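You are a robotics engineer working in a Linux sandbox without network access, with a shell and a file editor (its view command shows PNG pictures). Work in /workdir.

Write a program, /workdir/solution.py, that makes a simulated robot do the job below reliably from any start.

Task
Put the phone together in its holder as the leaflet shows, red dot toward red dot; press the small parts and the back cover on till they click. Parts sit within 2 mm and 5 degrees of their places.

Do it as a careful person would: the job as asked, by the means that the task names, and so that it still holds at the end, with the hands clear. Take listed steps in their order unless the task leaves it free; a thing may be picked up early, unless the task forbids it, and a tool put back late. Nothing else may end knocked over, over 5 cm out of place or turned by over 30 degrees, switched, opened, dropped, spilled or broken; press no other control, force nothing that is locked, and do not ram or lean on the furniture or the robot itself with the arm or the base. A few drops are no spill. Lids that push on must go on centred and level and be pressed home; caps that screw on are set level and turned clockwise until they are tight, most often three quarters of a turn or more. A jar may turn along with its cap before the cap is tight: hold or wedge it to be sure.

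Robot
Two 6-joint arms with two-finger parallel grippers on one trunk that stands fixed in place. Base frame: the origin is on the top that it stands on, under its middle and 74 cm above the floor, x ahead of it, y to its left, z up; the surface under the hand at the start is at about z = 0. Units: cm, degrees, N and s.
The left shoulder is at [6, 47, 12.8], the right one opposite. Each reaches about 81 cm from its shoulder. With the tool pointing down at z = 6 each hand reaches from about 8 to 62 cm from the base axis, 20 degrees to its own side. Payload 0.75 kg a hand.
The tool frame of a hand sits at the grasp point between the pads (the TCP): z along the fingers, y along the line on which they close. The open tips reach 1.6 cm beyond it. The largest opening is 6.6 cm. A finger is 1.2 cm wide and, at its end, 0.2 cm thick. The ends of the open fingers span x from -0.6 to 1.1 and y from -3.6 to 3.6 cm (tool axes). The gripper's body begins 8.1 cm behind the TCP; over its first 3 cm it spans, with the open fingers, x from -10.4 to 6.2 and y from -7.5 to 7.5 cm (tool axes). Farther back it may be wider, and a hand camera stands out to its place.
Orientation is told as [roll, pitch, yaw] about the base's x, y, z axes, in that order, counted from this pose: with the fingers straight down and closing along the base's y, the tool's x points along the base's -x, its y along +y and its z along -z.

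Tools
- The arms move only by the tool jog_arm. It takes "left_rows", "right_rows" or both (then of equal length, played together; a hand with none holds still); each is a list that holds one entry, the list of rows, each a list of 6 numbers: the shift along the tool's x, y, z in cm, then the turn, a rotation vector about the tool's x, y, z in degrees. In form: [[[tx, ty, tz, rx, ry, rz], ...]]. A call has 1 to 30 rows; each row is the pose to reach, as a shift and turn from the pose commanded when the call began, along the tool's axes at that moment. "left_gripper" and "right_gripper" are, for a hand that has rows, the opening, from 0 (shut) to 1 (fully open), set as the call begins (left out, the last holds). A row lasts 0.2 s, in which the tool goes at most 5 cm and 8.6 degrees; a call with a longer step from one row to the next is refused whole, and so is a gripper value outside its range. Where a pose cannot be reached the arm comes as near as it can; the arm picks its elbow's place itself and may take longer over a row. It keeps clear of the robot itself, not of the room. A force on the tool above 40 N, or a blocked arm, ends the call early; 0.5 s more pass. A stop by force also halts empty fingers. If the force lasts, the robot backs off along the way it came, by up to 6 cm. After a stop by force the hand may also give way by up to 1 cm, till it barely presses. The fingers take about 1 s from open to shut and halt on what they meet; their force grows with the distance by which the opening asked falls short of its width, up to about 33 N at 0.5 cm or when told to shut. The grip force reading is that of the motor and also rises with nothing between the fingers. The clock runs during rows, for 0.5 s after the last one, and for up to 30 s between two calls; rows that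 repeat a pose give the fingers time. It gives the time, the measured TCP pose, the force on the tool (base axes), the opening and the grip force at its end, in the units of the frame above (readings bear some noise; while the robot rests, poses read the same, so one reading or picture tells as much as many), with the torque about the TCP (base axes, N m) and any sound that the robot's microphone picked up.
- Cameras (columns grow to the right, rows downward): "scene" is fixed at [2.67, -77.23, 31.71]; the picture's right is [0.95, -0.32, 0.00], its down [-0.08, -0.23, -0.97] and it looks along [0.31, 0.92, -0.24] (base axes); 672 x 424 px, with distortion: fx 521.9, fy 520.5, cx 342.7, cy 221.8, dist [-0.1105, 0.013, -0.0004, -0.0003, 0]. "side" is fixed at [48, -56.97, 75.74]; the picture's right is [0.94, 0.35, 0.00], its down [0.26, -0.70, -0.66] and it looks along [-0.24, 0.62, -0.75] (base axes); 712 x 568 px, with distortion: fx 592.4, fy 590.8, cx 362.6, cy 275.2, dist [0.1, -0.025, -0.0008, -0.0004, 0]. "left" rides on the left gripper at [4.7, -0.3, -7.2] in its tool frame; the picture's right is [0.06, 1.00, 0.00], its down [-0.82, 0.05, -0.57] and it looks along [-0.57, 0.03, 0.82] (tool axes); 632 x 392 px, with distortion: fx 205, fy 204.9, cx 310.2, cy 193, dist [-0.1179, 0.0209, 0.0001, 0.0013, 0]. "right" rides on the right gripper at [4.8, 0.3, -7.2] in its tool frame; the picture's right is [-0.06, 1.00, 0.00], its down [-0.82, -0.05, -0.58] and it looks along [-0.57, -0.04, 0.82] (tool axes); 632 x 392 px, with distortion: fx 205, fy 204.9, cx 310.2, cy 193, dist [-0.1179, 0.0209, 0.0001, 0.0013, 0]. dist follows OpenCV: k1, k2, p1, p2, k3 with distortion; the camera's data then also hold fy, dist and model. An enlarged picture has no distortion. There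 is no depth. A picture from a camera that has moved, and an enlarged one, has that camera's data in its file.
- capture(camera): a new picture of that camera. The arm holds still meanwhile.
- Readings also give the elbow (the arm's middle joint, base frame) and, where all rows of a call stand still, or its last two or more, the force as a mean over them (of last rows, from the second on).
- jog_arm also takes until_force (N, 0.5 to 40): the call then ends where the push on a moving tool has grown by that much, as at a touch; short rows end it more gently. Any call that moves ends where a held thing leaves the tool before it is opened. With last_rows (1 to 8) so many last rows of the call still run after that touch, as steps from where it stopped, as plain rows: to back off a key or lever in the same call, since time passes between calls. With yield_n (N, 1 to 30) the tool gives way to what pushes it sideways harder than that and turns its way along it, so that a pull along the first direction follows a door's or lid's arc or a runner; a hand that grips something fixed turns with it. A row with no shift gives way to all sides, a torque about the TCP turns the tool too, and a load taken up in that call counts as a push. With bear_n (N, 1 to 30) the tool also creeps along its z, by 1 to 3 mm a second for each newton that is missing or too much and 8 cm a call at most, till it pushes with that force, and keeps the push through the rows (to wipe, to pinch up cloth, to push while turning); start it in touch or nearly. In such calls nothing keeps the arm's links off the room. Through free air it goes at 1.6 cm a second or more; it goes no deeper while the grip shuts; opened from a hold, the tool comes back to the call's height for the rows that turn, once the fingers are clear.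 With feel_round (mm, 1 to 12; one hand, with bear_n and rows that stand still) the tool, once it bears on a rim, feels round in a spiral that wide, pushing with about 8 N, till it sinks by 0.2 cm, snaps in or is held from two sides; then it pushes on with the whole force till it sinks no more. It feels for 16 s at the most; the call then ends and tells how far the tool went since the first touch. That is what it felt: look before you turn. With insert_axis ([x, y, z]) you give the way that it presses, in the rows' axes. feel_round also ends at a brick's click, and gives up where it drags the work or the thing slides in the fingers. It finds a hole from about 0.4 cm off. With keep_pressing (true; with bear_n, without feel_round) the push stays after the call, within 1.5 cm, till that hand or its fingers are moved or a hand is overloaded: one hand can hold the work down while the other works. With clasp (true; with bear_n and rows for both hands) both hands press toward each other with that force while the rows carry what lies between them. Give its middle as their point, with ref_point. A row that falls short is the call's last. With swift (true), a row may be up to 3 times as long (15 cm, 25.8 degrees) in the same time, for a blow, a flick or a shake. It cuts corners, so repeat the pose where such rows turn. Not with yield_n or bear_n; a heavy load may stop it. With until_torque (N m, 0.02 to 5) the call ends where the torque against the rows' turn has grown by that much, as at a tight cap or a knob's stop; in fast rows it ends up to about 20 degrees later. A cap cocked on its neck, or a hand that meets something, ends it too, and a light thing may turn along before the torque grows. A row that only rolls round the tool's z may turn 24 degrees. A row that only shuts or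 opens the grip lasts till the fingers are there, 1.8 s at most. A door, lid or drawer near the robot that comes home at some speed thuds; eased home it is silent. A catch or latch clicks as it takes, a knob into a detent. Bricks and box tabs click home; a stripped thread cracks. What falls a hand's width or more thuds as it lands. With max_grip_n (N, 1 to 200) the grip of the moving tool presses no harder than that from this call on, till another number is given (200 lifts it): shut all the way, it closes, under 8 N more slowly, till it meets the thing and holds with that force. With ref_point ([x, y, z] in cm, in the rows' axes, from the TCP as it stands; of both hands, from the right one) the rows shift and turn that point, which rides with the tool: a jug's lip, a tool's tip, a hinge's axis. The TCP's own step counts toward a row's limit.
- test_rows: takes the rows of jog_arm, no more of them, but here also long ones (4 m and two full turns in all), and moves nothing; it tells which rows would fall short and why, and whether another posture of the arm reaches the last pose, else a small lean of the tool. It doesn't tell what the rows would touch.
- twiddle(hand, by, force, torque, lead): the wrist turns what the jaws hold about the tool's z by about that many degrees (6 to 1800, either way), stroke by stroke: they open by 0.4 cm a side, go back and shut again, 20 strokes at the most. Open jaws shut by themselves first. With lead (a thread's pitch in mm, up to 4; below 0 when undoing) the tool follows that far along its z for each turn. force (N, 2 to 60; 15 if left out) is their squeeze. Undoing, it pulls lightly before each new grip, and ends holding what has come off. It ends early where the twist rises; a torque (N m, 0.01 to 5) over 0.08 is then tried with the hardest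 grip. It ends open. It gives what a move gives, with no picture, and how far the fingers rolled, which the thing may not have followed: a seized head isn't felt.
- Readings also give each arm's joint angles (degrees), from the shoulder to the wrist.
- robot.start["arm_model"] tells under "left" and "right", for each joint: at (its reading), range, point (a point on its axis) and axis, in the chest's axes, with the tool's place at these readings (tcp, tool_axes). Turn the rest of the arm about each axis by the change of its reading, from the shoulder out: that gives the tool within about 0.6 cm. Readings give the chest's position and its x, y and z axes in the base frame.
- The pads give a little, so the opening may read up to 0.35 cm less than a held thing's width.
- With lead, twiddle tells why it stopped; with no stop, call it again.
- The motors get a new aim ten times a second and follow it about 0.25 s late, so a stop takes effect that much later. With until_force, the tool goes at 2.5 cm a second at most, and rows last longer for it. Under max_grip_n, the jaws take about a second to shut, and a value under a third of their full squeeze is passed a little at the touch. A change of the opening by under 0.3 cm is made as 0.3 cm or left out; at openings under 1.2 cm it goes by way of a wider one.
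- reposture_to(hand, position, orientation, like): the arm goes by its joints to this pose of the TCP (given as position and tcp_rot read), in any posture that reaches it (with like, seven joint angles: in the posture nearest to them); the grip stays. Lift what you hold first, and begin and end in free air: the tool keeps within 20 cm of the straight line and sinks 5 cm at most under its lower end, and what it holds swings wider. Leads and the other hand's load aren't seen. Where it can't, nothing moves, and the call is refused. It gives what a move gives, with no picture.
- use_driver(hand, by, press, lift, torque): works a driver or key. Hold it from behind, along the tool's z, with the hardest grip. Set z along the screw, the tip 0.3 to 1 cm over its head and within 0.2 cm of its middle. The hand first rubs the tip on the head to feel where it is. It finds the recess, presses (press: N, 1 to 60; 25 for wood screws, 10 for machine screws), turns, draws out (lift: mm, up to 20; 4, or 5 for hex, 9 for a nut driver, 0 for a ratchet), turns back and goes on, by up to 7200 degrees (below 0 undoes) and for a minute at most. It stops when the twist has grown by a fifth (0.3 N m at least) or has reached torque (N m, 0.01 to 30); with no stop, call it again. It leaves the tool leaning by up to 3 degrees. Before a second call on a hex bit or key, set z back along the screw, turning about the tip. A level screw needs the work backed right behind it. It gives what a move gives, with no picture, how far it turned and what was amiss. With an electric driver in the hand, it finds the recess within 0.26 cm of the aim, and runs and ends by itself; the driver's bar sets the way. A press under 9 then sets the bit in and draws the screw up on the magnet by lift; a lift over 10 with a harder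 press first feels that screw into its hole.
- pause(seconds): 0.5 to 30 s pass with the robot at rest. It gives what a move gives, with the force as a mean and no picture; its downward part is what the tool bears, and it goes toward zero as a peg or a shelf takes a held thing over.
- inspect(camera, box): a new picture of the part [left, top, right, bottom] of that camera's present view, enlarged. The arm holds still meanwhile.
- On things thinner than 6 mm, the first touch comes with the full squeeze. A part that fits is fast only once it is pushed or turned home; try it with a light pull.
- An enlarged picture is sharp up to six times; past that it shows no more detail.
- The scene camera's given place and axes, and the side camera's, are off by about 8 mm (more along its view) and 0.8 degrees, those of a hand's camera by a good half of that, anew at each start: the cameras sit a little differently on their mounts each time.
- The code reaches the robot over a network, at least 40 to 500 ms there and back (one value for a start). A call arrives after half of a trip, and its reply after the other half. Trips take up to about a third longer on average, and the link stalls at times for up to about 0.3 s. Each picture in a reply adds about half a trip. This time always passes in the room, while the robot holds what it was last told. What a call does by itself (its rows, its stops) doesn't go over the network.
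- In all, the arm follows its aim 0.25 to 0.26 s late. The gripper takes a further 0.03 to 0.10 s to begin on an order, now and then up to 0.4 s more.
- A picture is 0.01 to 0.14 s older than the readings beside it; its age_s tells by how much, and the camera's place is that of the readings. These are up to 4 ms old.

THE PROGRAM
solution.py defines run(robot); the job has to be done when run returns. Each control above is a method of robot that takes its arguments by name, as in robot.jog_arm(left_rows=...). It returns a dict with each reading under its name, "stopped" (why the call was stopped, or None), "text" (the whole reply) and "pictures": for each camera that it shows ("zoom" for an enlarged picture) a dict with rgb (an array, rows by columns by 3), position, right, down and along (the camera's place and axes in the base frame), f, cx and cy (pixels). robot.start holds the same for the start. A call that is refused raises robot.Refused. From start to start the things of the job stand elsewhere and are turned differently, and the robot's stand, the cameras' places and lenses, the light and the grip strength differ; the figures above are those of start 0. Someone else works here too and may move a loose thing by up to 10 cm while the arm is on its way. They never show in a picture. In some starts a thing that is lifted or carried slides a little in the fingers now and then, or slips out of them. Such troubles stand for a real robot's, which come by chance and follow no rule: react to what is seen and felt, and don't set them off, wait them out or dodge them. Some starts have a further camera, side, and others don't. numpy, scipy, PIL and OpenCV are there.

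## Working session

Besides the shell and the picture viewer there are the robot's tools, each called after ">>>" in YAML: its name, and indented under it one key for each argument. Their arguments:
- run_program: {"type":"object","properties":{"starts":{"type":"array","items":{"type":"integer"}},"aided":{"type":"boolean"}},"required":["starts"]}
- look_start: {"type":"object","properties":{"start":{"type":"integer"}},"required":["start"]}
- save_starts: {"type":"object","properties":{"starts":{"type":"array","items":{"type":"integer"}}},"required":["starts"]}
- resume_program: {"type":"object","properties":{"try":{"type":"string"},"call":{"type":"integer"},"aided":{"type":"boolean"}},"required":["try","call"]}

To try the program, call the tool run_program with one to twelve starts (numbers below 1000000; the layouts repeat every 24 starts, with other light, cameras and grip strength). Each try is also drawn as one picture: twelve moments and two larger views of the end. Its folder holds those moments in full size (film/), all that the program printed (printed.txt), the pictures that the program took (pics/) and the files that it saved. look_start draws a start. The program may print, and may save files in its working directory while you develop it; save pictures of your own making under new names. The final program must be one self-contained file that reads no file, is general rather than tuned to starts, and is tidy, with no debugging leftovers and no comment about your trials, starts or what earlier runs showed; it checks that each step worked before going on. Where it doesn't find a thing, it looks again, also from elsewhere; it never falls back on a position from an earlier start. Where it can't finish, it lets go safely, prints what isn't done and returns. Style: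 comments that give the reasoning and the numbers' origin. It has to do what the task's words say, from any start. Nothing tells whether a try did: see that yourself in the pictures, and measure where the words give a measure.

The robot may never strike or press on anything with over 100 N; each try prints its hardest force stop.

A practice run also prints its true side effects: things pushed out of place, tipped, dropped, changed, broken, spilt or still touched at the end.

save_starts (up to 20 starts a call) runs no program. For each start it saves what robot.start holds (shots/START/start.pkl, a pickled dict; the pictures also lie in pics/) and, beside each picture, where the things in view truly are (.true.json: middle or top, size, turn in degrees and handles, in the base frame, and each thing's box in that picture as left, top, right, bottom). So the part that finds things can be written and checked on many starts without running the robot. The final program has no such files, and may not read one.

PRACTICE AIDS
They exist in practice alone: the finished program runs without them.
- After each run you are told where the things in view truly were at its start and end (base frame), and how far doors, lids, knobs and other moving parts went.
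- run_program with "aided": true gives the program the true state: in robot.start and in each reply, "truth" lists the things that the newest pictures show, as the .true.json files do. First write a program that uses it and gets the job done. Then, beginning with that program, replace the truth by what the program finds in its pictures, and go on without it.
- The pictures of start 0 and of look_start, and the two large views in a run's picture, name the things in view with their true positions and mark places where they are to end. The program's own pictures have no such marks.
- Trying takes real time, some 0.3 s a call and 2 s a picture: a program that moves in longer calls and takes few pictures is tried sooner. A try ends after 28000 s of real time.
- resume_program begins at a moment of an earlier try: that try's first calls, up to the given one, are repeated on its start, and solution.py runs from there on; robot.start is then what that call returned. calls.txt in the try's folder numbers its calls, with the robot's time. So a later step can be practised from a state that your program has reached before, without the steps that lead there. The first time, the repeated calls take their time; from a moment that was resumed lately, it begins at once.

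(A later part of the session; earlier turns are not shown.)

```bash
cd /workdir; cat dev/lib0.py; cat dev/kin.py; cat dev/cal_tab.py; cat dev/e6.py; cat dev/a7.py
```

```text
import numpy as np, pickle, time
from PIL import Image
from scipy.spatial.transform import Rotation as Rot
R0=np.diag([-1.,1,-1])
def rpy2R(r): return Rot.from_euler('xyz',r,degrees=True).as_matrix()@R0
def R2rpy(R): return Rot.from_matrix(R@R0).as_euler('xyz',degrees=True)
def T_(p,R):
    T=np.eye(4);T[:3,:3]=R;T[:3,3]=p;return T
def pose(p,r): return T_(p,rpy2R(r))
inv=np.linalg.inv
class Bot:
    def __init__(s,robot):
        s.r=robot; s.last=robot.start; s.log=[]; s.pics=[]
        s.cmd={}
        for h in('left','right'):
            s.cmd[h]=pose(np.array(s.last[h+'_position'])+[0,0,.5],[0,0,0])
    def meas(s,h): return pose(s.last[h+'_position'],s.last[h+'_tcp_rot'])
    def rows(s,h,Ts):
        C=inv(s.cmd[h]); out=[]
        for T in Ts:
            D=C@T; out.append([float(x) for x in np.r_[D[:3,3],Rot.from_matrix(D[:3,:3]).as_rotvec(degrees=True)]])
        return out
    def play(s,h,Ts,grip=None,**kw):
        if grip is not None: kw[h+'_gripper']=grip
        kw[h+'_rows']=[s.rows(h,Ts)]
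        s.last=s.r.jog_arm(**kw); s.cmd[h]=Ts[-1]
        s.log.append(dict(h=h,cmd=Ts[-1],kw=kw,r={k:v for k,v in s.last.items() if k!='pictures'}))
        if s.last['stopped']: print('STOPPED',s.last['stopped'])
        return s.last
    def path(s,A,B,step=3,astep=7):
        rv=Rot.from_matrix(A[:3,:3].T@B[:3,:3]).as_rotvec()
        n=int(max(1,np.ceil(np.linalg.norm(B[:3,3]-A[:3,3])/step),np.ceil(np.degrees(np.linalg.norm(rv))/astep)))
        return [T_(A[:3,3]+(B[:3,3]-A[:3,3])*i/n,A[:3,:3]@Rot.from_rotvec(rv*i/n).as_matrix()) for i in range(1,n+1)]
    def go(s,h,T,grip=None,hold=1,step=3,**kw):
        P=s.path(s.cmd[h],T,step)+[T]*hold
        for i in range(0,len(P),30): r=s.play(h,P[i:i+30],grip,**kw)
        return r
    def shot(s,cam,box=None,tag=''):
        r=s.r.capture(camera=cam) if box is None else s.r.inspect(camera=cam,box=[int(b) for b in box])
        p=dict(r['pictures'][cam if box is None else 'zoom']); p['cam']=cam;p['box']=box;p['tag']=tag
        p['read']={k:v for k,v in s.last.items() if k not in('pictures','text','arm_model')}
        p['truth']=r.get('truth'); p['ncall']=len(s.log)
        s.pics.append(p); return p
    def save(s): pickle.dump(dict(log=s.log,pics=s.pics,start={k:v for k,v in s.r.start.items() if k!='pictures'}),open('data.pkl','wb'))
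import numpy as np
from scipy.spatial.transform import Rotation as Rot
from lib0 import *
class Kin:
    def __init__(s,m,chest=(0,0,12.8)):
        k=[0,1,3,4,5,6]; s.at=np.array(m['at'])[k]; s.pt=np.array(m['point'])[k]+chest; s.ax=np.array(m['axis'])[k]; s.ax/=np.linalg.norm(s.ax,axis=1)[:,None]
        s.T0=T_(np.array(m['tcp'])+chest,Rot.from_matrix(np.array(m['tool_axes']).T).as_matrix())
    def fk(s,q,jac=False):
        T=np.eye(4);A=[];P=[]
        for a,p,d in zip(s.ax,s.pt,np.radians(q-s.at)):
            A.append(T[:3,:3]@a);P.append(T[:3,:3]@p+T[:3,3])
            R=Rot.from_rotvec(a*d).as_matrix(); T=T@T_(p-R@p,R)
        T=T@s.T0
        if not jac: return T
        A=np.array(A);P=np.array(P)
        return T,np.vstack([np.cross(A,T[:3,3]-P).T,A.T])*np.pi/180
    def ik(s,T,q):
        q=np.array(q,float)
        for _ in range(20):
            F,J=s.fk(q,True); e=np.r_[T[:3,3]-F[:3,3],Rot.from_matrix(T[:3,:3]@F[:3,:3].T).as_rotvec()]
            q+=np.linalg.solve(J,e)
            if abs(e).max()<1e-6: break
        return q
# name: list of [x,y,l,w,r,zfoot,ztop,contrast,step,corners,label]; z=0 is the pedestal's top (table for sites)
def O(label,x,y,l,w,r,z,c,step=.1,corners=True,free='',):
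    z0,z1=(z,z) if not isinstance(z,tuple) else z
    return dict(label=label,v=[x,y,l,w,r,z0,z1],flat=not isinstance(z,tuple),c=c,step=step,corners=corners,free=free)
def C(label,x,y,d,z,c,step=.1,free=''): return O(label,x,y,d,d,d/2,z,c,step,True,free)
TAB={
'holder':[O('pad',0,0,15.4,7.8,.06,(.6,2.0),'BLUE',.3,False,'lw01'),C('dot',8.6,0,1.3,.6,'RED',.15,'xd1'),
          *[C('hex',sx*8.7,sy*4.3,.33,.62,'DARK',.1,'xy1') for sx in(1,-1) for sy in(1,-1)],
          *[O('stop',sx*4.83,sy*3.55,1.8,.6,0,2.0,'WARM',.15,False,'xylw') for sx in(1,-1) for sy in(1,-1)],
          *[O('end',sx*7.35,0,.6,3.6,0,2.0,'WARM',.15,False,'xlw') for sx in(1,-1)]],
'lboard':[O('out',0,0,21,20,.8,(0,.4),'BLUE',.5,True,'r1')],
'rboard':[O('out',0,0,27,20,.8,(0,.4),'BLUE',.5,True,'r')],
'frame':[O('out',0,0,14,6.4,.9,(0,.85),'DARK',.25,True,'lwr01'),O('patch',-1,0,5,4.2,0,.2,'DARK',.2,True,'xlw1'),C('dot',4.7,0,1.3,.2,'RED',.15,'xd1'),
         O('floor',0,0,13.6,6,.7,.2,'LIGHT',.25,True,'lwr1'),O('rib1',-4.5,0,.24,5.6,0,(.2,.5),'DARK',.25,False,'xl1'),O('rib2',2.35,0,.24,5.6,0,(.2,.5),'DARK',.25,False,'xl1')],
'main':[O('out',0,0,4.3,5.9,.7,(0,.1),'ANY',.15,False,'lw01'),O('chip1',-1.03,-1.6,1.3,1.3,0,.25,'DARK',.1,True,'xylw1'),O('chip2',.29,-1.3,.9,.9,0,.25,'DARK',.1,True,'xylw1'),
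        O('gold',-1.66,.32,.6,1.0,0,.12,'WARM',.1,True,'xylw1'),O('boss',-.38,-1.59,3,2,0,(.1,.15),'ANY',.15,True,'xylw')],
'charge':[O('out',0,0,2.1,5.9,.7,(0,.1),'ANY',.15,False,'lw01'),O('gold',.52,.31,.6,1.0,0,.12,'WARM',.1,True,'xylw1'),O('usb',-.69,.08,.64,.84,.1,(.1,.35),'WARM',.1,False,'xylw1')],
'lcam':[O('top',0,0,1.6,1.6,0,.3,'ANY',.1,True,'lw1'),C('lens',0,0,1.2,(.3,.4),'DARK',.1,'d01')],
'scam':[O('top',0,0,1.3,1.3,0,.3,'ANY',.1,True,'lw1'),C('lens',0,0,.98,(.3,.4),'DARK',.1,'d01')],
'motor':[O('top',0,0,1.6,1.0,0,.3,'RED',.1,True,'lw1'),O('mark',0,0,1,.6,.2,.31,'-RED',.1,True,'lwr1')],
'speaker':[O('out',0,0,1.6,1.5,0,(0,.35),'DARK',.1,True,'lw01'),O('mark',0,0,1.2,1.1,.2,.36,'LIGHT',.1,True,'lwr1')],
'shield':[O('out',0,0,3.2,2.2,0,(-.1,.12),'ANY',.1,True,'lw01'),*[C('hole',x,y,.14,.12,'DARK',.06,'xy1') for x in(-1.15,-.69,-.23,.23,.69,1.15) for y in(-.6,0,.6)]],
'strip':[O('orange',0,0,7.5,1,0,.08,'WARM',.1,True,'lw1'),O('out',0,0,8.7,1,0,.08,'ANY',.1,True,'lw1')],
'battery':[O('out',0,0,6.5,5.9,0,.4,'ANY',.2,True,'lw1'),O('band',2.95,0,.6,5.9,0,.4,'WARM',.2,True,'xlw1'),O('green',1.65,2.3,1.5,1.2,.45,.4,'GREEN',.1,True,'xylwr1')],
'cover':[O('out',0,0,14,6.4,.9,(0,.1),'DARK',.25,True,'lwr01'),C('ring1',3.62,1.88,1.64,.2,'LIGHT',.1,'xyd1'),C('lens1',3.62,1.88,1.1,.2,'DARK',.1,'xyd1'),C('ring2',5.53,1.88,1.36,.2,'LIGHT',.1,'xyd1'),C('lens2',5.53,1.88,.9,.2,'DARK',.1,'xyd1')],
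}
BOX={'holder':[(0,0,15.4,7.8,.6,2.0)]+[(sx*4.83,sy*3.55,1.6,.4,2,2.35) for sx in(1,-1) for sy in(1,-1)]+[(sx*7.35,0,.4,3.4,2,2.35) for sx in(1,-1)],
 'frame':[(0,s*3.1,12.4,.2,0,.85) for s in(1,-1)]+[(s*6.9,0,.2,4.8,0,.85) for s in(1,-1)],
 'main':[(0,0,4.3,5.9,0,.1)],'charge':[(0,0,2.1,5.9,0,.1)],'battery':[(0,0,6.5,5.9,0,.39)],'cover':[(0,0,13.4,5.8,0,.1)]}
SLOT={'frame':('lboard',0,-5.2),'main':('lboard',-6.57,4.8),'lcam':('lboard',.98,4.8),'scam':('lboard',6.6,4.8),
 'charge':('rboard',-10.85,4.55),'speaker':('rboard',-5.4,2.2),'motor':('rboard',-5.42,7.0),'shield':('rboard',5.22,7.0),'strip':('rboard',5.22,2.2),'battery':('rboard',8.66,-5.55),'cover':('rboard',-5.15,-5.62)}
def shape_of(name,tab=None):
    outs=[]
    for o in (tab or TAB)[name]:
        v=o['v']; outs.append(Outline(*v[:5],(v[5],v[6]) if not o['flat'] else v[6],eval(o['c']),o['step'],o['corners']))
    return Shape(outs,BOX.get(name,()))
def draw(view,bodies,others=(),scale=1):
    im=np.clip(view.rgb,0,255).astype('u1').copy()
    if scale!=1: im=cv2.resize(im,None,fx=scale,fy=scale,interpolation=cv2.INTER_CUBIC)
    p,a,c=view.edges(bodies,others)
    if len(p):
        px,n=view.across(p,a); off,st=view.steps(px,n,c,3)
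        for q,o,s in zip(px,off,st):
            q=(q+.5)*scale-.5
            cv2.circle(im,(int(q[0]*16),int(q[1]*16)),14,(0,255,0) if abs(o)<1 and s>NOISE else (255,0,255),-1,cv2.LINE_AA,4)
    return im
def run(robot):
    b=Bot(robot); rng=np.random.default_rng(0); rec=[]
    for h,P in(('left',[33,5,12]),('right',[25,-25,12])):
        K=Kin(robot.start['arm_model'][h])
        if h=='left': b.go('right',pose([30,-40,20],[0,0,0]))
        else: b.go('left',pose([30,40,20],[0,0,0]))
        b.go(h,pose(P,[0,0,0]),step=1)
        J=lambda:np.array(b.last[h+'_joint angles'])[[0,1,3,4,5,6]]
        qm=lambda:K.ik(b.meas(h),J())
        q0=qm(); B=np.array([.33,.9,.6,.2,.3,.3]); S=np.array([0,-.8,-.1,0,-.55,.2]); z=np.zeros(6)
        for i in range(220):
            q=qm(); z=.8*z+.6*rng.normal(size=6)
            u=q+S+np.clip(.7*z,-1.5,1.5)*B+.15*(q0-q); t=b.last['time_s']
            b.play(h,[K.fk(u)]); rec.append((h,b.last['time_s']-t,u,q,qm()))
    pickle.dump(rec,open('rec.pkl','wb'))
import pickle,numpy as np,plot,glob
ps=[]
for run in sorted(glob.glob('../runs/01[23]*')):
  R=pickle.load(open(run+'/rec.pkl','rb'))
  for h in('left','right'):
    A=[r for r in R if r[0]==h]; X=np.array([r[2]-r[3] for r in A]); Y=np.array([r[4]-r[3] for r in A])
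    print(run,h,np.mean([r[1] for r in A]))
    ps+=[plot.panel([Y[:,i]],f'{run[-6:]} {h} {i}',xs=X[:,i],lines=False,w=270,h=230) for i in range(6)]
plot.save(ps,6)
```

View /workdir/dev/m.png

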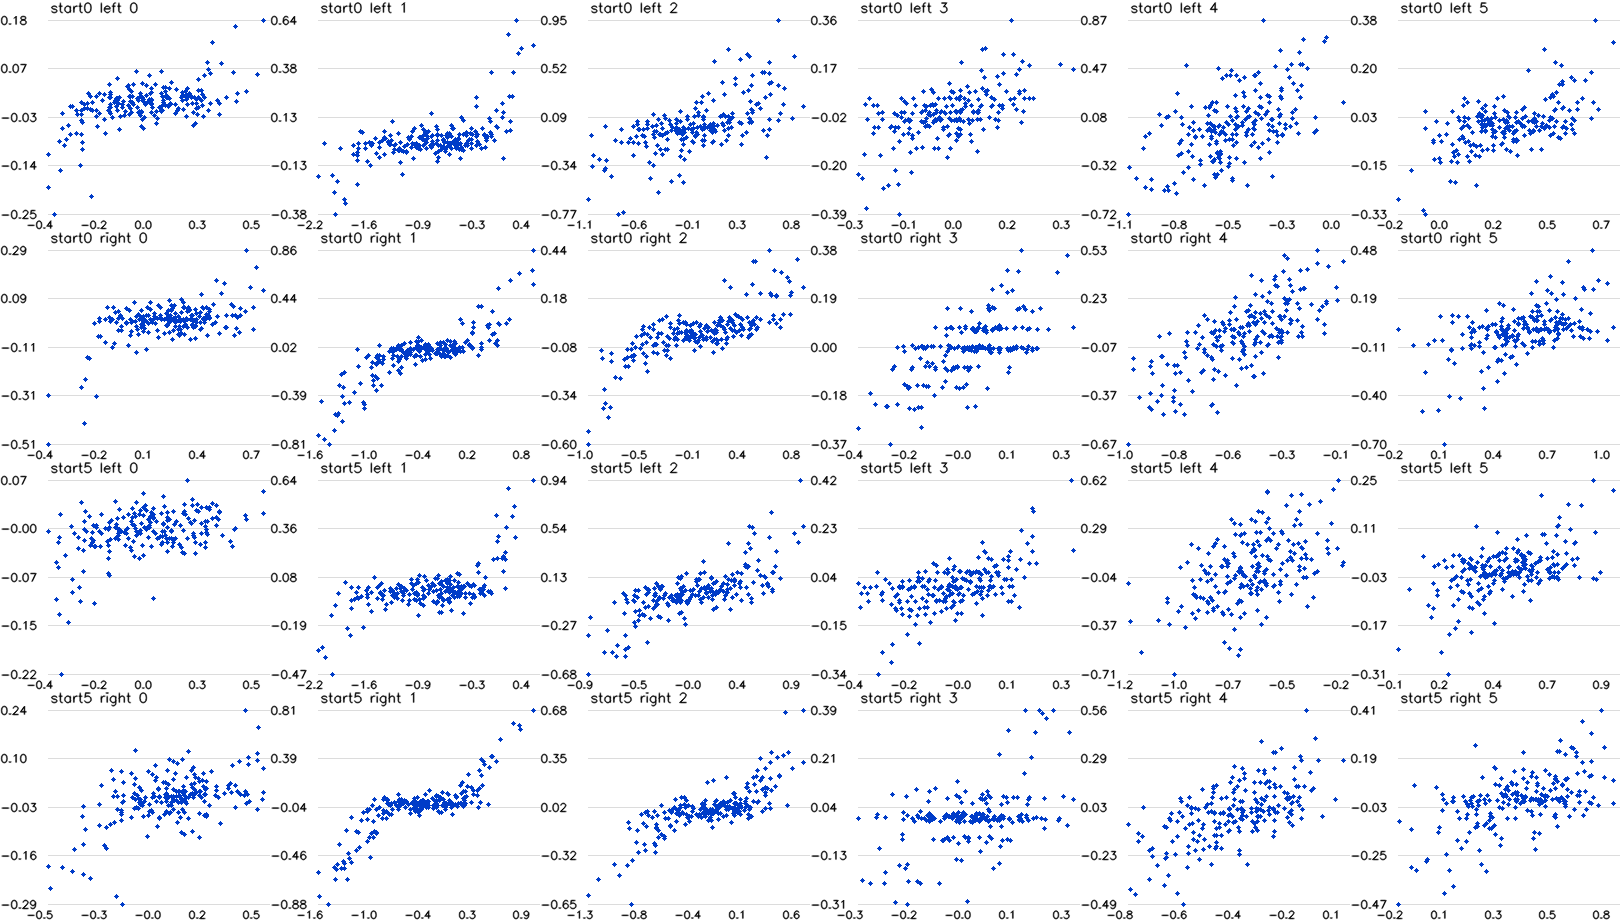

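```bash
cd /workdir/dev; cat src/a_geom.py; cat src/b_edges.py; cat t1.py; cat mk.sh; cat mont.py; cat plot.py; cat rect.py
```

```text
import cv2
import numpy as np
from scipy.optimize import least_squares
from scipy.spatial.transform import Rotation

inv = np.linalg.inv


# ---------------------------------------------------------------- poses (4 x 4, cm, degrees)

def pose(x=0.0, y=0.0, z=0.0, yaw=0.0):
    """A level pose."""
    return twist([x, y, z, 0, 0, yaw])


def twist(v):
    """The pose of a shift (cm) and a rotation vector (degrees)."""
    T = np.eye(4)
    T[:3, :3] = cv2.Rodrigues(np.radians(np.asarray(v[3:], float)))[0]
    T[:3, 3] = v[:3]
    return T


def untwist(T):
    return np.r_[T[:3, 3], Rotation.from_matrix(T[:3, :3]).as_rotvec(degrees=True)]


def frame_of(position, axes):
    """A pose from a place and three axes, which the readings give rounded."""
    T = np.eye(4)
    T[:3, :3] = Rotation.from_matrix(np.array(axes, float).T).as_matrix()
    T[:3, 3] = position
    return T


def apply(T, points):
    return np.asarray(points, float) @ T[:3, :3].T + T[:3, 3]


def yaw_of(T):
    return np.degrees(np.arctan2(T[1, 0], T[0, 0]))


def tilt_of(T):
    return np.degrees(np.arccos(min(1.0, abs(T[2, 2]))))


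def wrap(angle, period=360):
    return (angle + period / 2) % period - period / 2


# A hand with its fingers straight down and closing along y.
DOWN = np.diag([-1.0, 1.0, -1.0, 1.0])


# ---------------------------------------------------------------- edge models

# How the inside of an outline differs from its outside, as a direction in RGB. Only the sign along
# this direction is used, so the light's brightness and colour do not matter. ANY takes every step.
BLUE = np.array([-1.0, 0.0, 1.0]) / np.sqrt(2)
LIGHT = np.ones(3) / np.sqrt(3)
RED = np.array([2.0, -1.0, -1.0]) / np.sqrt(6)
GREEN = np.array([-1.0, 2.0, -1.0]) / np.sqrt(6)
WARM, DARK, ANY = -BLUE, -LIGHT, np.zeros(3)


class Outline:
    """A rectangle with round corners (a circle where they meet), as points on its edge.

    z is one height, or (foot, top) for an upright side: of such a side the camera sees the foot
    against the background where it faces the camera, and the top elsewhere.
    """

    def __init__(self, x, y, length, width, radius, z, contrast, step=0.1, corners=True):
        a, b = length / 2 - radius, width / 2 - radius
        spots, normals = [], []
        for k, (cx, cy, run) in enumerate([(a, b, b), (-a, b, a), (-a, -b, b), (a, -b, a)]):
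            n = np.array([np.cos(k * np.pi / 2), np.sin(k * np.pi / 2)])
            for s in self.spread(2 * run, step):
                spots.append([cx, cy] + radius * n + 2 * run * s * np.array([n[1], -n[0]]))
                normals.append(n)
            for s in self.spread(radius * np.pi / 2 if corners else 0, step):
                n = np.array([np.cos((k + s) * np.pi / 2), np.sin((k + s) * np.pi / 2)])
                spots.append([cx, cy] + radius * n)
                normals.append(n)
        spots, count = np.array(spots) + [x, y], len(spots)
        self.foot = np.c_[spots, np.full(count, np.min(z))]
        self.top = np.c_[spots, np.full(count, np.max(z))]
        self.normal = np.c_[normals, np.zeros(count)]
        self.contrast = np.tile(contrast, (count, 1))

    @staticmethod
    def spread(length, step):
        count = int(np.ceil(length / step - 0.05))
        return (np.arange(count) + 0.5) / max(count, 1)


class Shape:
    """A rigid thing: its outlines, and boxes (x, y, length, width, foot, top) that hide others."""

    FIELDS = ("foot", "top", "normal", "contrast")

    def __init__(self, outlines, boxes=()):
        for name in self.FIELDS:
            setattr(self, name, np.vstack([getattr(o, name) for o in outlines]))
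        self.boxes = [(np.array([x - a / 2, y - b / 2, z0]), np.array([x + a / 2, y + b / 2, z1]))
                      for x, y, a, b, z0, z1 in boxes]

    def hides(self, eye, points, margin=0.0):
        """Which points lie behind a box, seen from eye; all in this shape's own frame."""
        hidden = np.zeros(len(points), bool)
        ray = eye - points
        ray[np.abs(ray) < 1e-9] = 1e-9
        grow = np.array([margin, margin, 0.0]) - 0.015  # a box does not hide its own edges
        for low, high in self.boxes:
            t0, t1 = (low - grow - points) / ray, (high + grow - points) / ray
            enter, leave = np.minimum(t0, t1).max(1), np.maximum(t0, t1).min(1)
            hidden |= (enter < leave) & (leave > 0) & (enter < 1)
        return hidden


# ---------------------------------------------------------------- pictures

class View:
    """An enlarged picture, which has no distortion. Poses here are in the camera's frame."""

    def __init__(self, picture):
        self.rgb = np.asarray(picture["rgb"])[..., :3].astype(np.float32)
        self.f, self.centre = picture["f"], np.array([picture["cx"], picture["cy"]])
        self.read = frame_of(picture["position"], [picture[k] for k in ("right", "down", "along")])
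        self.size = np.array(self.rgb.shape[1::-1])
        self.masked = np.zeros(self.rgb.shape[:2], np.uint8)

    def project(self, points):
        return self.centre + self.f * points[..., :2] / np.maximum(points[..., 2:], 0.1)

    def rays(self, pixels):
        flat = (np.asarray(pixels, float) - self.centre) / self.f
        return np.concatenate([flat, np.ones(flat.shape[:-1] + (1,))], -1)

    def colours(self, pixels):
        pixels = pixels.astype(np.float32)
        return cv2.remap(self.rgb, pixels[..., 0], pixels[..., 1], cv2.INTER_LINEAR,
                         borderMode=cv2.BORDER_REPLICATE)

    def free(self, pixels):
        """Which pixels lie in the picture and not on the fingers."""
        inside = ((pixels > 3) & (pixels < self.size - 4)).all(-1)
        u, v = np.moveaxis(np.where(inside[..., None], pixels, 0).round().astype(int), -1, 0)
        return inside & (self.masked[v, u] == 0)

    def edges(self, bodies, others=()):
        """The visible edge points of (shape, pose) pairs: place, direction and contrast."""
        found = []
        for shape, T in bodies:
            facing = ((inv(T)[:3, 3] - shape.top) * shape.normal).sum(1) > 0
            points = apply(T, np.where(facing[:, None], shape.foot, shape.top))
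            keep = self.free(self.project(points)) & (points[:, 2] > 1)
            for other, U in [*bodies, *others]:
                own = other is shape and U is T
                W = inv(U)
                keep[keep] = ~other.hides(W[:3, 3], apply(W, points[keep]), 0 if own else 0.04)
            along = np.cross([0, 0, 1.0], shape.normal) @ T[:3, :3].T
            found.append((points[keep], along[keep], shape.contrast[keep]))
        return [np.vstack(column) for column in zip(*found)]

    def across(self, points, along):
        """The pixels of edge points and their outward normals in the picture."""
        pixels = self.project(points)
        step = self.project(points + 0.01 * along) - pixels
        step /= np.linalg.norm(step, axis=1, keepdims=True) + 1e-12
        return pixels, np.c_[-step[:, 1], step[:, 0]]

    def steps(self, pixels, normals, contrast, reach):
        """Where within reach (pixels) along each normal the colour steps most, and how strongly."""
        offsets = np.arange(-reach - 2.5, reach + 2.6, 0.5)
        line = pixels[:, None] + offsets[:, None] * normals[:, None]
        side = np.c_[normals[:, 1], -normals[:, 0]][:, None]
        profile = sum(self.colours(line + s * side) for s in (-1.2, 0, 1.2)) / 3
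        fall = (profile[:, :-4] + profile[:, 1:-3] - profile[:, 3:-1] - profile[:, 4:]) / 2
        strength = np.where(contrast.any(1)[:, None], np.einsum("nkc,nc->nk", fall, contrast),
                            np.linalg.norm(fall, axis=2))
        offsets, middle = offsets[3:-3], strength[:, 1:-1]
        peak = (middle >= strength[:, :-2]) & (middle > strength[:, 2:]) & self.free(line[:, 3:-3])
        worth = np.where(peak, np.sqrt(np.maximum(middle, 0)), 0)
        best = (worth * np.exp(-0.5 * (offsets / reach) ** 2)).argmax(1)
        row = np.arange(len(best))
        left, mid, right = (strength[row, best + i] for i in range(3))
        fine = 0.25 * (left - right) / np.minimum(left - 2 * mid + right, -1e-6)
        return offsets[best] + np.clip(fine, -0.5, 0.5), worth[row, best] ** 2

    def slopes(self, points, normals, pivot):
        """Pixels moved along the normals for each cm and degree of a twist about pivot."""
        depth = points[:, 2:]
        pull = self.f / depth * np.c_[normals, -(normals * points[:, :2]).sum(1) / depth[:, 0]]
        turn = np.radians(np.cross(points - pivot[:3, 3], pull))
        return np.c_[pull @ pivot[:3, :3], turn @ pivot[:3, :3]]

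    def fit(self, bodies, pivot, spread, reaches, others=()):
        """Moves the bodies as one onto the picture's edges.

        spread holds the doubt (3 in cm, 3 in degrees) about the given poses in the frame pivot, and
        reaches the search widths in pixels, coarse to fine. Returns the move, in the camera's
        frame, and the share of the visible edge points that were found within a pixel.
        """
        move, prior = np.eye(4), np.diag(1 / np.square(spread))
        for reach in reaches:
            moved = [(shape, move @ T) for shape, T in bodies]
            points, along, contrast = self.edges(moved, others)
            if len(points) < 12:
                return np.eye(4), 0.0
            pixels, normals = self.across(points, along)
            offset, strength = self.steps(pixels, normals, contrast, reach)
            J = self.slopes(points, normals, move @ pivot)
            so_far = untwist(inv(pivot) @ move @ pivot)
            # Neighbouring points share their errors, so each counts for less than it scatters.
            trust = np.clip((strength - NOISE) / (3 * NOISE), 0, 1) / max(0.7, reach / 4) ** 2
            change = np.zeros(6)
            for width in np.geomspace(1.5 * reach, max(1.0, reach / 3), 5):
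                w = trust * np.maximum(0, 1 - ((offset - J @ change) / width) ** 2) ** 2
                change = np.linalg.solve(J.T @ (w[:, None] * J) + prior,
                                         J.T @ (w * offset) - prior @ so_far)
            move = move @ pivot @ twist(change) @ inv(pivot)
        found = (np.abs(offset - J @ change) < 1.0) & (strength > NOISE)
        return move, found.mean()


NOISE = 6.0  # grey levels: steps below this are grain
import pickle,time
for f in('src/a_geom.py','src/b_edges.py','cal_tab.py'): exec(open(f).read())
from mont import mont
np.set_printoptions(precision=2,suppress=True,linewidth=200)
d=pickle.load(open('../runs/006_start0/data.pkl','rb'))
S={n:shape_of(n) for n in TAB}
W={'lboard':pose(33.2,30.4,0,-79),'rboard':pose(30.3,-21.4,0,-84),'holder':pose(30.5,6,0,-88)}
for n,(b,x,y) in SLOT.items(): W[n]=W[b]@pose(x,y,1.4)
ims=[]
for i in[1,4,7,10,13,16,28,43,46]:
    v=View(d['pics'][i]); C=inv(v.read); t=time.time()
    site='holder' if i<9 else 'lboard' if i<27 else 'rboard'
    names=[site]+[n for n in SLOT if SLOT[n][0]==site]
    B=[(S[n],C@W[n]) for n in names]
    m,q=v.fit(B,np.eye(4),[1,1,1,4,4,4],[60,40,30,20,12,8,5,3,2])
    print(i,untwist(m),q,time.time()-t)
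    ims.append(draw(v,[(s,m@T) for s,T in B]))
mont(ims,3,'m.png')
cd /workdir/dev; (cat lib0.py; sed '/^from lib0/d' kin.py; cat $1) > ../solution.py
import pickle,sys,numpy as np,cv2
from PIL import Image
def mont(ims,cols,out,labels=None,scale=1):
    h=max(i.shape[0] for i in ims); w=max(i.shape[1] for i in ims)
    rows=-(-len(ims)//cols); M=np.zeros((rows*h,cols*w,3),np.uint8)
    for k,im in enumerate(ims):
        im=np.ascontiguousarray(im).copy()
        if labels: cv2.putText(im,str(labels[k]),(4,im.shape[0]-6),0,0.55,(255,255,0),1,cv2.LINE_AA)
        M[k//cols*h:k//cols*h+im.shape[0],k%cols*w:k%cols*w+im.shape[1]]=im
    if scale!=1: M=cv2.resize(M,None,fx=scale,fy=scale,interpolation=cv2.INTER_AREA if scale<1 else cv2.INTER_CUBIC)
    Image.fromarray(M).save(out)
if __name__=='__main__':
    d=pickle.load(open(sys.argv[1]+'/data.pkl','rb')); idx=eval('list('+sys.argv[2]+')')
    mont([d['pics'][i]['rgb'] for i in idx],int(sys.argv[3]),'dev/m.png',[f"{i} {d['pics'][i]['tag']}" for i in idx],float(sys.argv[4]) if len(sys.argv)>4 else 1)
import numpy as np,cv2
COL=[(200,60,0),(0,0,220),(0,150,0),(150,0,150),(0,150,200),(90,90,90)]
def panel(series,title='',w=450,h=260,xs=None,lines=True):
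    im=np.full((h,w,3),255,np.uint8); S=[np.asarray(s,float) for s in series]
    X=[np.arange(len(s)) if xs is None else np.asarray(xs[i] if isinstance(xs,list) else xs,float) for i,s in enumerate(S)]
    lo=min(np.nanmin(s) for s in S);hi=max(np.nanmax(s) for s in S)+1e-9; xl=min(x.min() for x in X);xh=max(x.max() for x in X)+1e-9
    fy=lambda y:(h-16-(y-lo)/(hi-lo)*(h-36)); fx=lambda x:48+(x-xl)/(xh-xl)*(w-54)
    for y in np.linspace(lo,hi,5): cv2.line(im,(48,int(fy(y))),(w,int(fy(y))),(220,220,220)); cv2.putText(im,f'{y:.2f}',(0,int(fy(y))+4),0,.38,(0,0,0),1,cv2.LINE_AA)
    for x in np.linspace(xl,xh,5): cv2.putText(im,f'{x:.1f}',(int(fx(x))-22,h-2),0,.35,(0,0,0),1,cv2.LINE_AA)
    for s,x,c in zip(S,X,COL):
        ok=~np.isnan(s); p=np.c_[fx(x[ok]),fy(s[ok])].astype(np.int32)
        if lines: cv2.polylines(im,[p],False,c,1,cv2.LINE_AA)
        for q in p: cv2.circle(im,tuple(int(v) for v in q),1 if lines else 2,c,-1)
    cv2.putText(im,title,(50,12),0,.45,(0,0,0),1,cv2.LINE_AA); return im
def save(ps,cols,out='m.png'):
    while len(ps)%cols: ps.append(np.full_like(ps[0],255))
    cv2.imwrite(out,np.vstack([np.hstack(ps[i:i+cols]) for i in range(0,len(ps),cols)]))
import json,numpy as np,cv2
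from PIL import Image
def rect(im,cam,c,yaw,z,xr,yr,s,grid=True,Tc=None):
    xs=np.arange(xr[0],xr[1],1/s); ys=np.arange(yr[1],yr[0],-1/s)
    X,Y=np.meshgrid(xs,ys); a=np.radians(yaw)
    P=np.stack([c[0]+X*np.cos(a)-Y*np.sin(a),c[1]+X*np.sin(a)+Y*np.cos(a),z+0*X],-1)
    if Tc is None:
        P=(P-np.array(cam['position']))@np.array([cam['right'],cam['down'],cam['along']]).T
    else: P=(P-Tc[:3,3])@Tc[:3,:3]
    u=P[...,0]/P[...,2]*cam['f']+cam['cx']; v=P[...,1]/P[...,2]*cam['f']+cam['cy']
    o=cv2.remap(im,u.astype('f4'),v.astype('f4'),cv2.INTER_CUBIC)
    o=np.clip((o/255.)**0.75*275,0,255).astype('u1')
    if grid:
        g=o.copy()
        for x in range(int(np.ceil(xr[0])),int(xr[1])+1):
            u=int(round((x-xr[0])*s)); cv2.line(g,(u,0),(u,o.shape[0]),(255,0,255),1); cv2.putText(o,str(x),(u+2,12),0,.45,(255,255,0),1)
        for y in range(int(np.ceil(yr[0])),int(yr[1])+1):
            v=int(round((yr[1]-y)*s)); cv2.line(g,(0,v),(o.shape[1],v),(255,0,255),1); cv2.putText(o,str(y),(2,v-2),0,.45,(255,255,0),1)
        o=cv2.addWeighted(o,.75,g,.25,0)
    return o
if __name__=='__main__':
    L=lambda n:(np.array(Image.open(f'runs/005_start2/pics/{n}_zoom.png'))[...,:3],json.load(open(f'runs/005_start2/pics/{n}_zoom.json')))
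    a=rect(*L('010'),(30.8,2.0),-90,2.0,(-11,11),(-7,7),50)
    b=rect(*L('012'),(31,26.4),-114,1.5,(-11,11),(-11,11),50)
    Image.fromarray(np.vstack([a,b])).save('dev/m.png')
```

View /workdir/start0/pics/000_side.png

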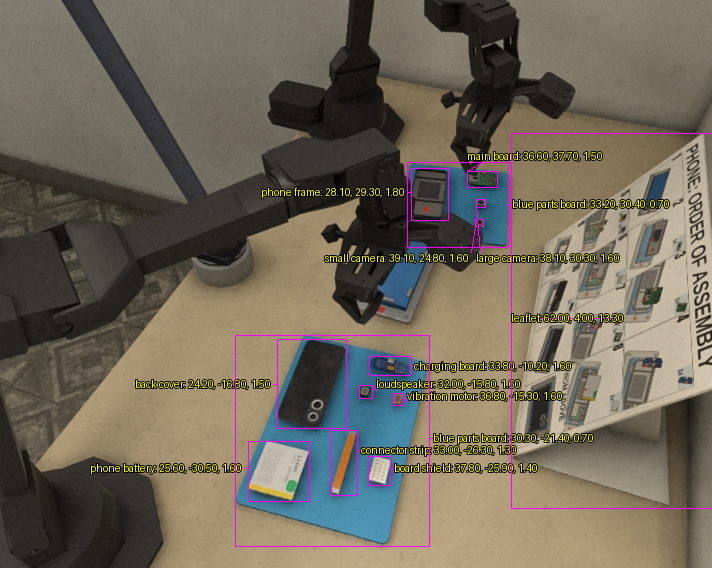

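```bash
cd /workdir; python3 - <<'E'
import pickle
d=pickle.load(open('runs/006_start0/data.pkl','rb'))
for i,p in enumerate(d['pics']): print(i,p['cam'],p['tag'],p['box'],round(p['f']),p['read'].get(p['cam']+'_position'),p['read'].get(p['cam']+'_tcp_rot'))
E
python3 dev/mont.py runs/006_start0 "[1,2,10,11,16,17,28,29,43]" 3
```

```text
0 left holder_0 None 205 [31.16, 4.18, 8.03] [0.6, 0.3, -0.5]
1 left holder_0_z2 [158, 10, 474, 206] 348 [31.16, 4.18, 8.03] [0.6, 0.3, -0.5]
2 left holder_0_z4 [237, 70, 395, 168] 751 [31.16, 4.18, 8.03] [0.6, 0.3, -0.5]
3 left holder_-90 None 205 [31.09, 4.29, 7.54] [-0.4, 0.9, -89.6]
4 left holder_-90_z2 [158, 10, 474, 206] 348 [31.09, 4.29, 7.54] [-0.4, 0.9, -89.6]
5 left holder_-90_z4 [237, 70, 395, 168] 751 [31.09, 4.29, 7.54] [-0.4, 0.9, -89.6]
6 left holder_-170 None 205 [30.96, 4.22, 7.49] [-0.9, -0.5, -169.8]
7 left holder_-170_z2 [158, 10, 474, 206] 348 [30.96, 4.22, 7.49] [-0.9, -0.5, -169.8]
8 left holder_-170_z4 [237, 70, 395, 168] 751 [30.96, 4.22, 7.49] [-0.9, -0.5, -169.8]
9 left frame_-79 None 205 [28.03, 29.33, 7.51] [-0.2, 0.1, -79.5]
10 left frame_-79_z2 [158, 10, 474, 206] 348 [28.03, 29.33, 7.51] [-0.2, 0.1, -79.5]
11 left frame_-79_z4 [237, 70, 395, 168] 751 [28.03, 29.33, 7.51] [-0.2, 0.1, -79.5]
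12 left frame_11 None 205 [28.04, 29.42, 7.1] [0.4, 0.3, 10.4]
13 left frame_11_z2 [158, 10, 474, 206] 348 [28.04, 29.42, 7.1] [0.4, 0.3, 10.4]
14 left frame_11_z4 [237, 70, 395, 168] 751 [28.04, 29.42, 7.1] [0.4, 0.3, 10.4]
15 left main_11 None 205 [36.07, 37.92, 6.04] [0.6, 0.9, 10.6]
16 left main_11_z2 [158, 10, 474, 206] 348 [36.07, 37.92, 6.04] [0.6, 0.9, 10.6]
17 left main_11_z4 [237, 70, 395, 168] 751 [36.07, 37.92, 6.04] [0.6, 0.9, 10.6]
18 left main_-79 None 205 [36.32, 37.83, 5.87] [-0.7, 0.4, -78.7]
19 left main_-79_z2 [158, 10, 474, 206] 348 [36.32, 37.83, 5.87] [-0.7, 0.4, -78.7]
20 left main_-79_z4 [237, 70, 395, 168] 751 [36.32, 37.83, 5.87] [-0.7, 0.4, -78.7]
21 left lcam_11 None 205 [37.69, 30.65, 5.75] [0.8, 1.0, 10.9]
22 left lcam_11_z2 [158, 10, 474, 206] 348 [37.69, 30.65, 5.75] [0.8, 1.0, 10.9]
23 left lcam_11_z4 [237, 70, 395, 168] 751 [37.69, 30.65, 5.75] [0.8, 1.0, 10.9]
24 left scam_11 None 205 [38.64, 25.29, 5.54] [0.9, 1.0, 10.7]
25 left scam_11_z2 [158, 10, 474, 206] 348 [38.64, 25.29, 5.54] [0.9, 1.0, 10.7]
26 left scam_11_z4 [237, 70, 395, 168] 751 [38.64, 25.29, 5.54] [0.9, 1.0, 10.7]
27 right charge_6 None 205 [33.64, -10.48, 5.49] [-1.0, 1.0, 6.2]
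28 right charge_6_z2 [158, 10, 474, 206] 348 [33.64, -10.48, 5.49] [-1.0, 1.0, 6.2]
29 right charge_6_z4 [237, 70, 395, 168] 751 [33.64, -10.48, 5.49] [-1.0, 1.0, 6.2]
30 right loudspeaker_6 None 205 [31.85, -15.6, 5.09] [-1.1, 1.2, 6.2]
31 right loudspeaker_6_z2 [158, 10, 474, 206] 348 [31.85, -15.6, 5.09] [-1.1, 1.2, 6.2]
32 right loudspeaker_6_z4 [237, 70, 395, 168] 751 [31.85, -15.6, 5.09] [-1.1, 1.2, 6.2]
33 right motor_6 None 205 [36.22, -15.58, 5.46] [-0.7, 1.0, 6.2]
34 right motor_6_z2 [158, 10, 474, 206] 348 [36.22, -15.58, 5.46] [-0.7, 1.0, 6.2]
35 right motor_6_z4 [237, 70, 395, 168] 751 [36.22, -15.58, 5.46] [-0.7, 1.0, 6.2]
36 right shield_6 None 205 [37.69, -25.8, 5.24] [-0.6, 1.4, 6.1]
37 right shield_6_z2 [158, 10, 474, 206] 348 [37.69, -25.8, 5.24] [-0.6, 1.4, 6.1]
38 right shield_6_z4 [237, 70, 395, 168] 751 [37.69, -25.8, 5.24] [-0.6, 1.4, 6.1]
39 right strip_6 None 205 [33.05, -26.57, 5.43] [-0.6, 1.2, 6.1]
40 right strip_6_z2 [158, 10, 474, 206] 348 [33.05, -26.57, 5.43] [-0.6, 1.2, 6.1]
41 right strip_6_z4 [237, 70, 395, 168] 751 [33.05, -26.57, 5.43] [-0.6, 1.2, 6.1]
42 right battery_6 None 205 [26.04, -30.71, 5.91] [-0.4, 0.8, 6.1]
43 right battery_6_z2 [158, 10, 474, 206] 348 [26.04, -30.71, 5.91] [-0.4, 0.8, 6.1]
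44 right battery_6_z4 [237, 70, 395, 168] 751 [26.04, -30.71, 5.91] [-0.4, 0.8, 6.1]
45 right cover_6 None 205 [24.14, -17.55, 5.72] [-0.8, 0.7, 6.2]
46 right cover_6_z2 [158, 10, 474, 206] 348 [24.14, -17.55, 5.72] [-0.8, 0.7, 6.2]
47 right cover_6_z4 [237, 70, 395, 168] 751 [24.14, -17.55, 5.72] [-0.8, 0.7, 6.2]
48 scene scene [300, 280, 460, 380] 2143 None None
49 scene scene [370, 320, 510, 400] 2431 None None
50 scene scene [370, 280, 450, 330] 4309 None None
51 scene scene [280, 205, 390, 285] 2741 None None
```

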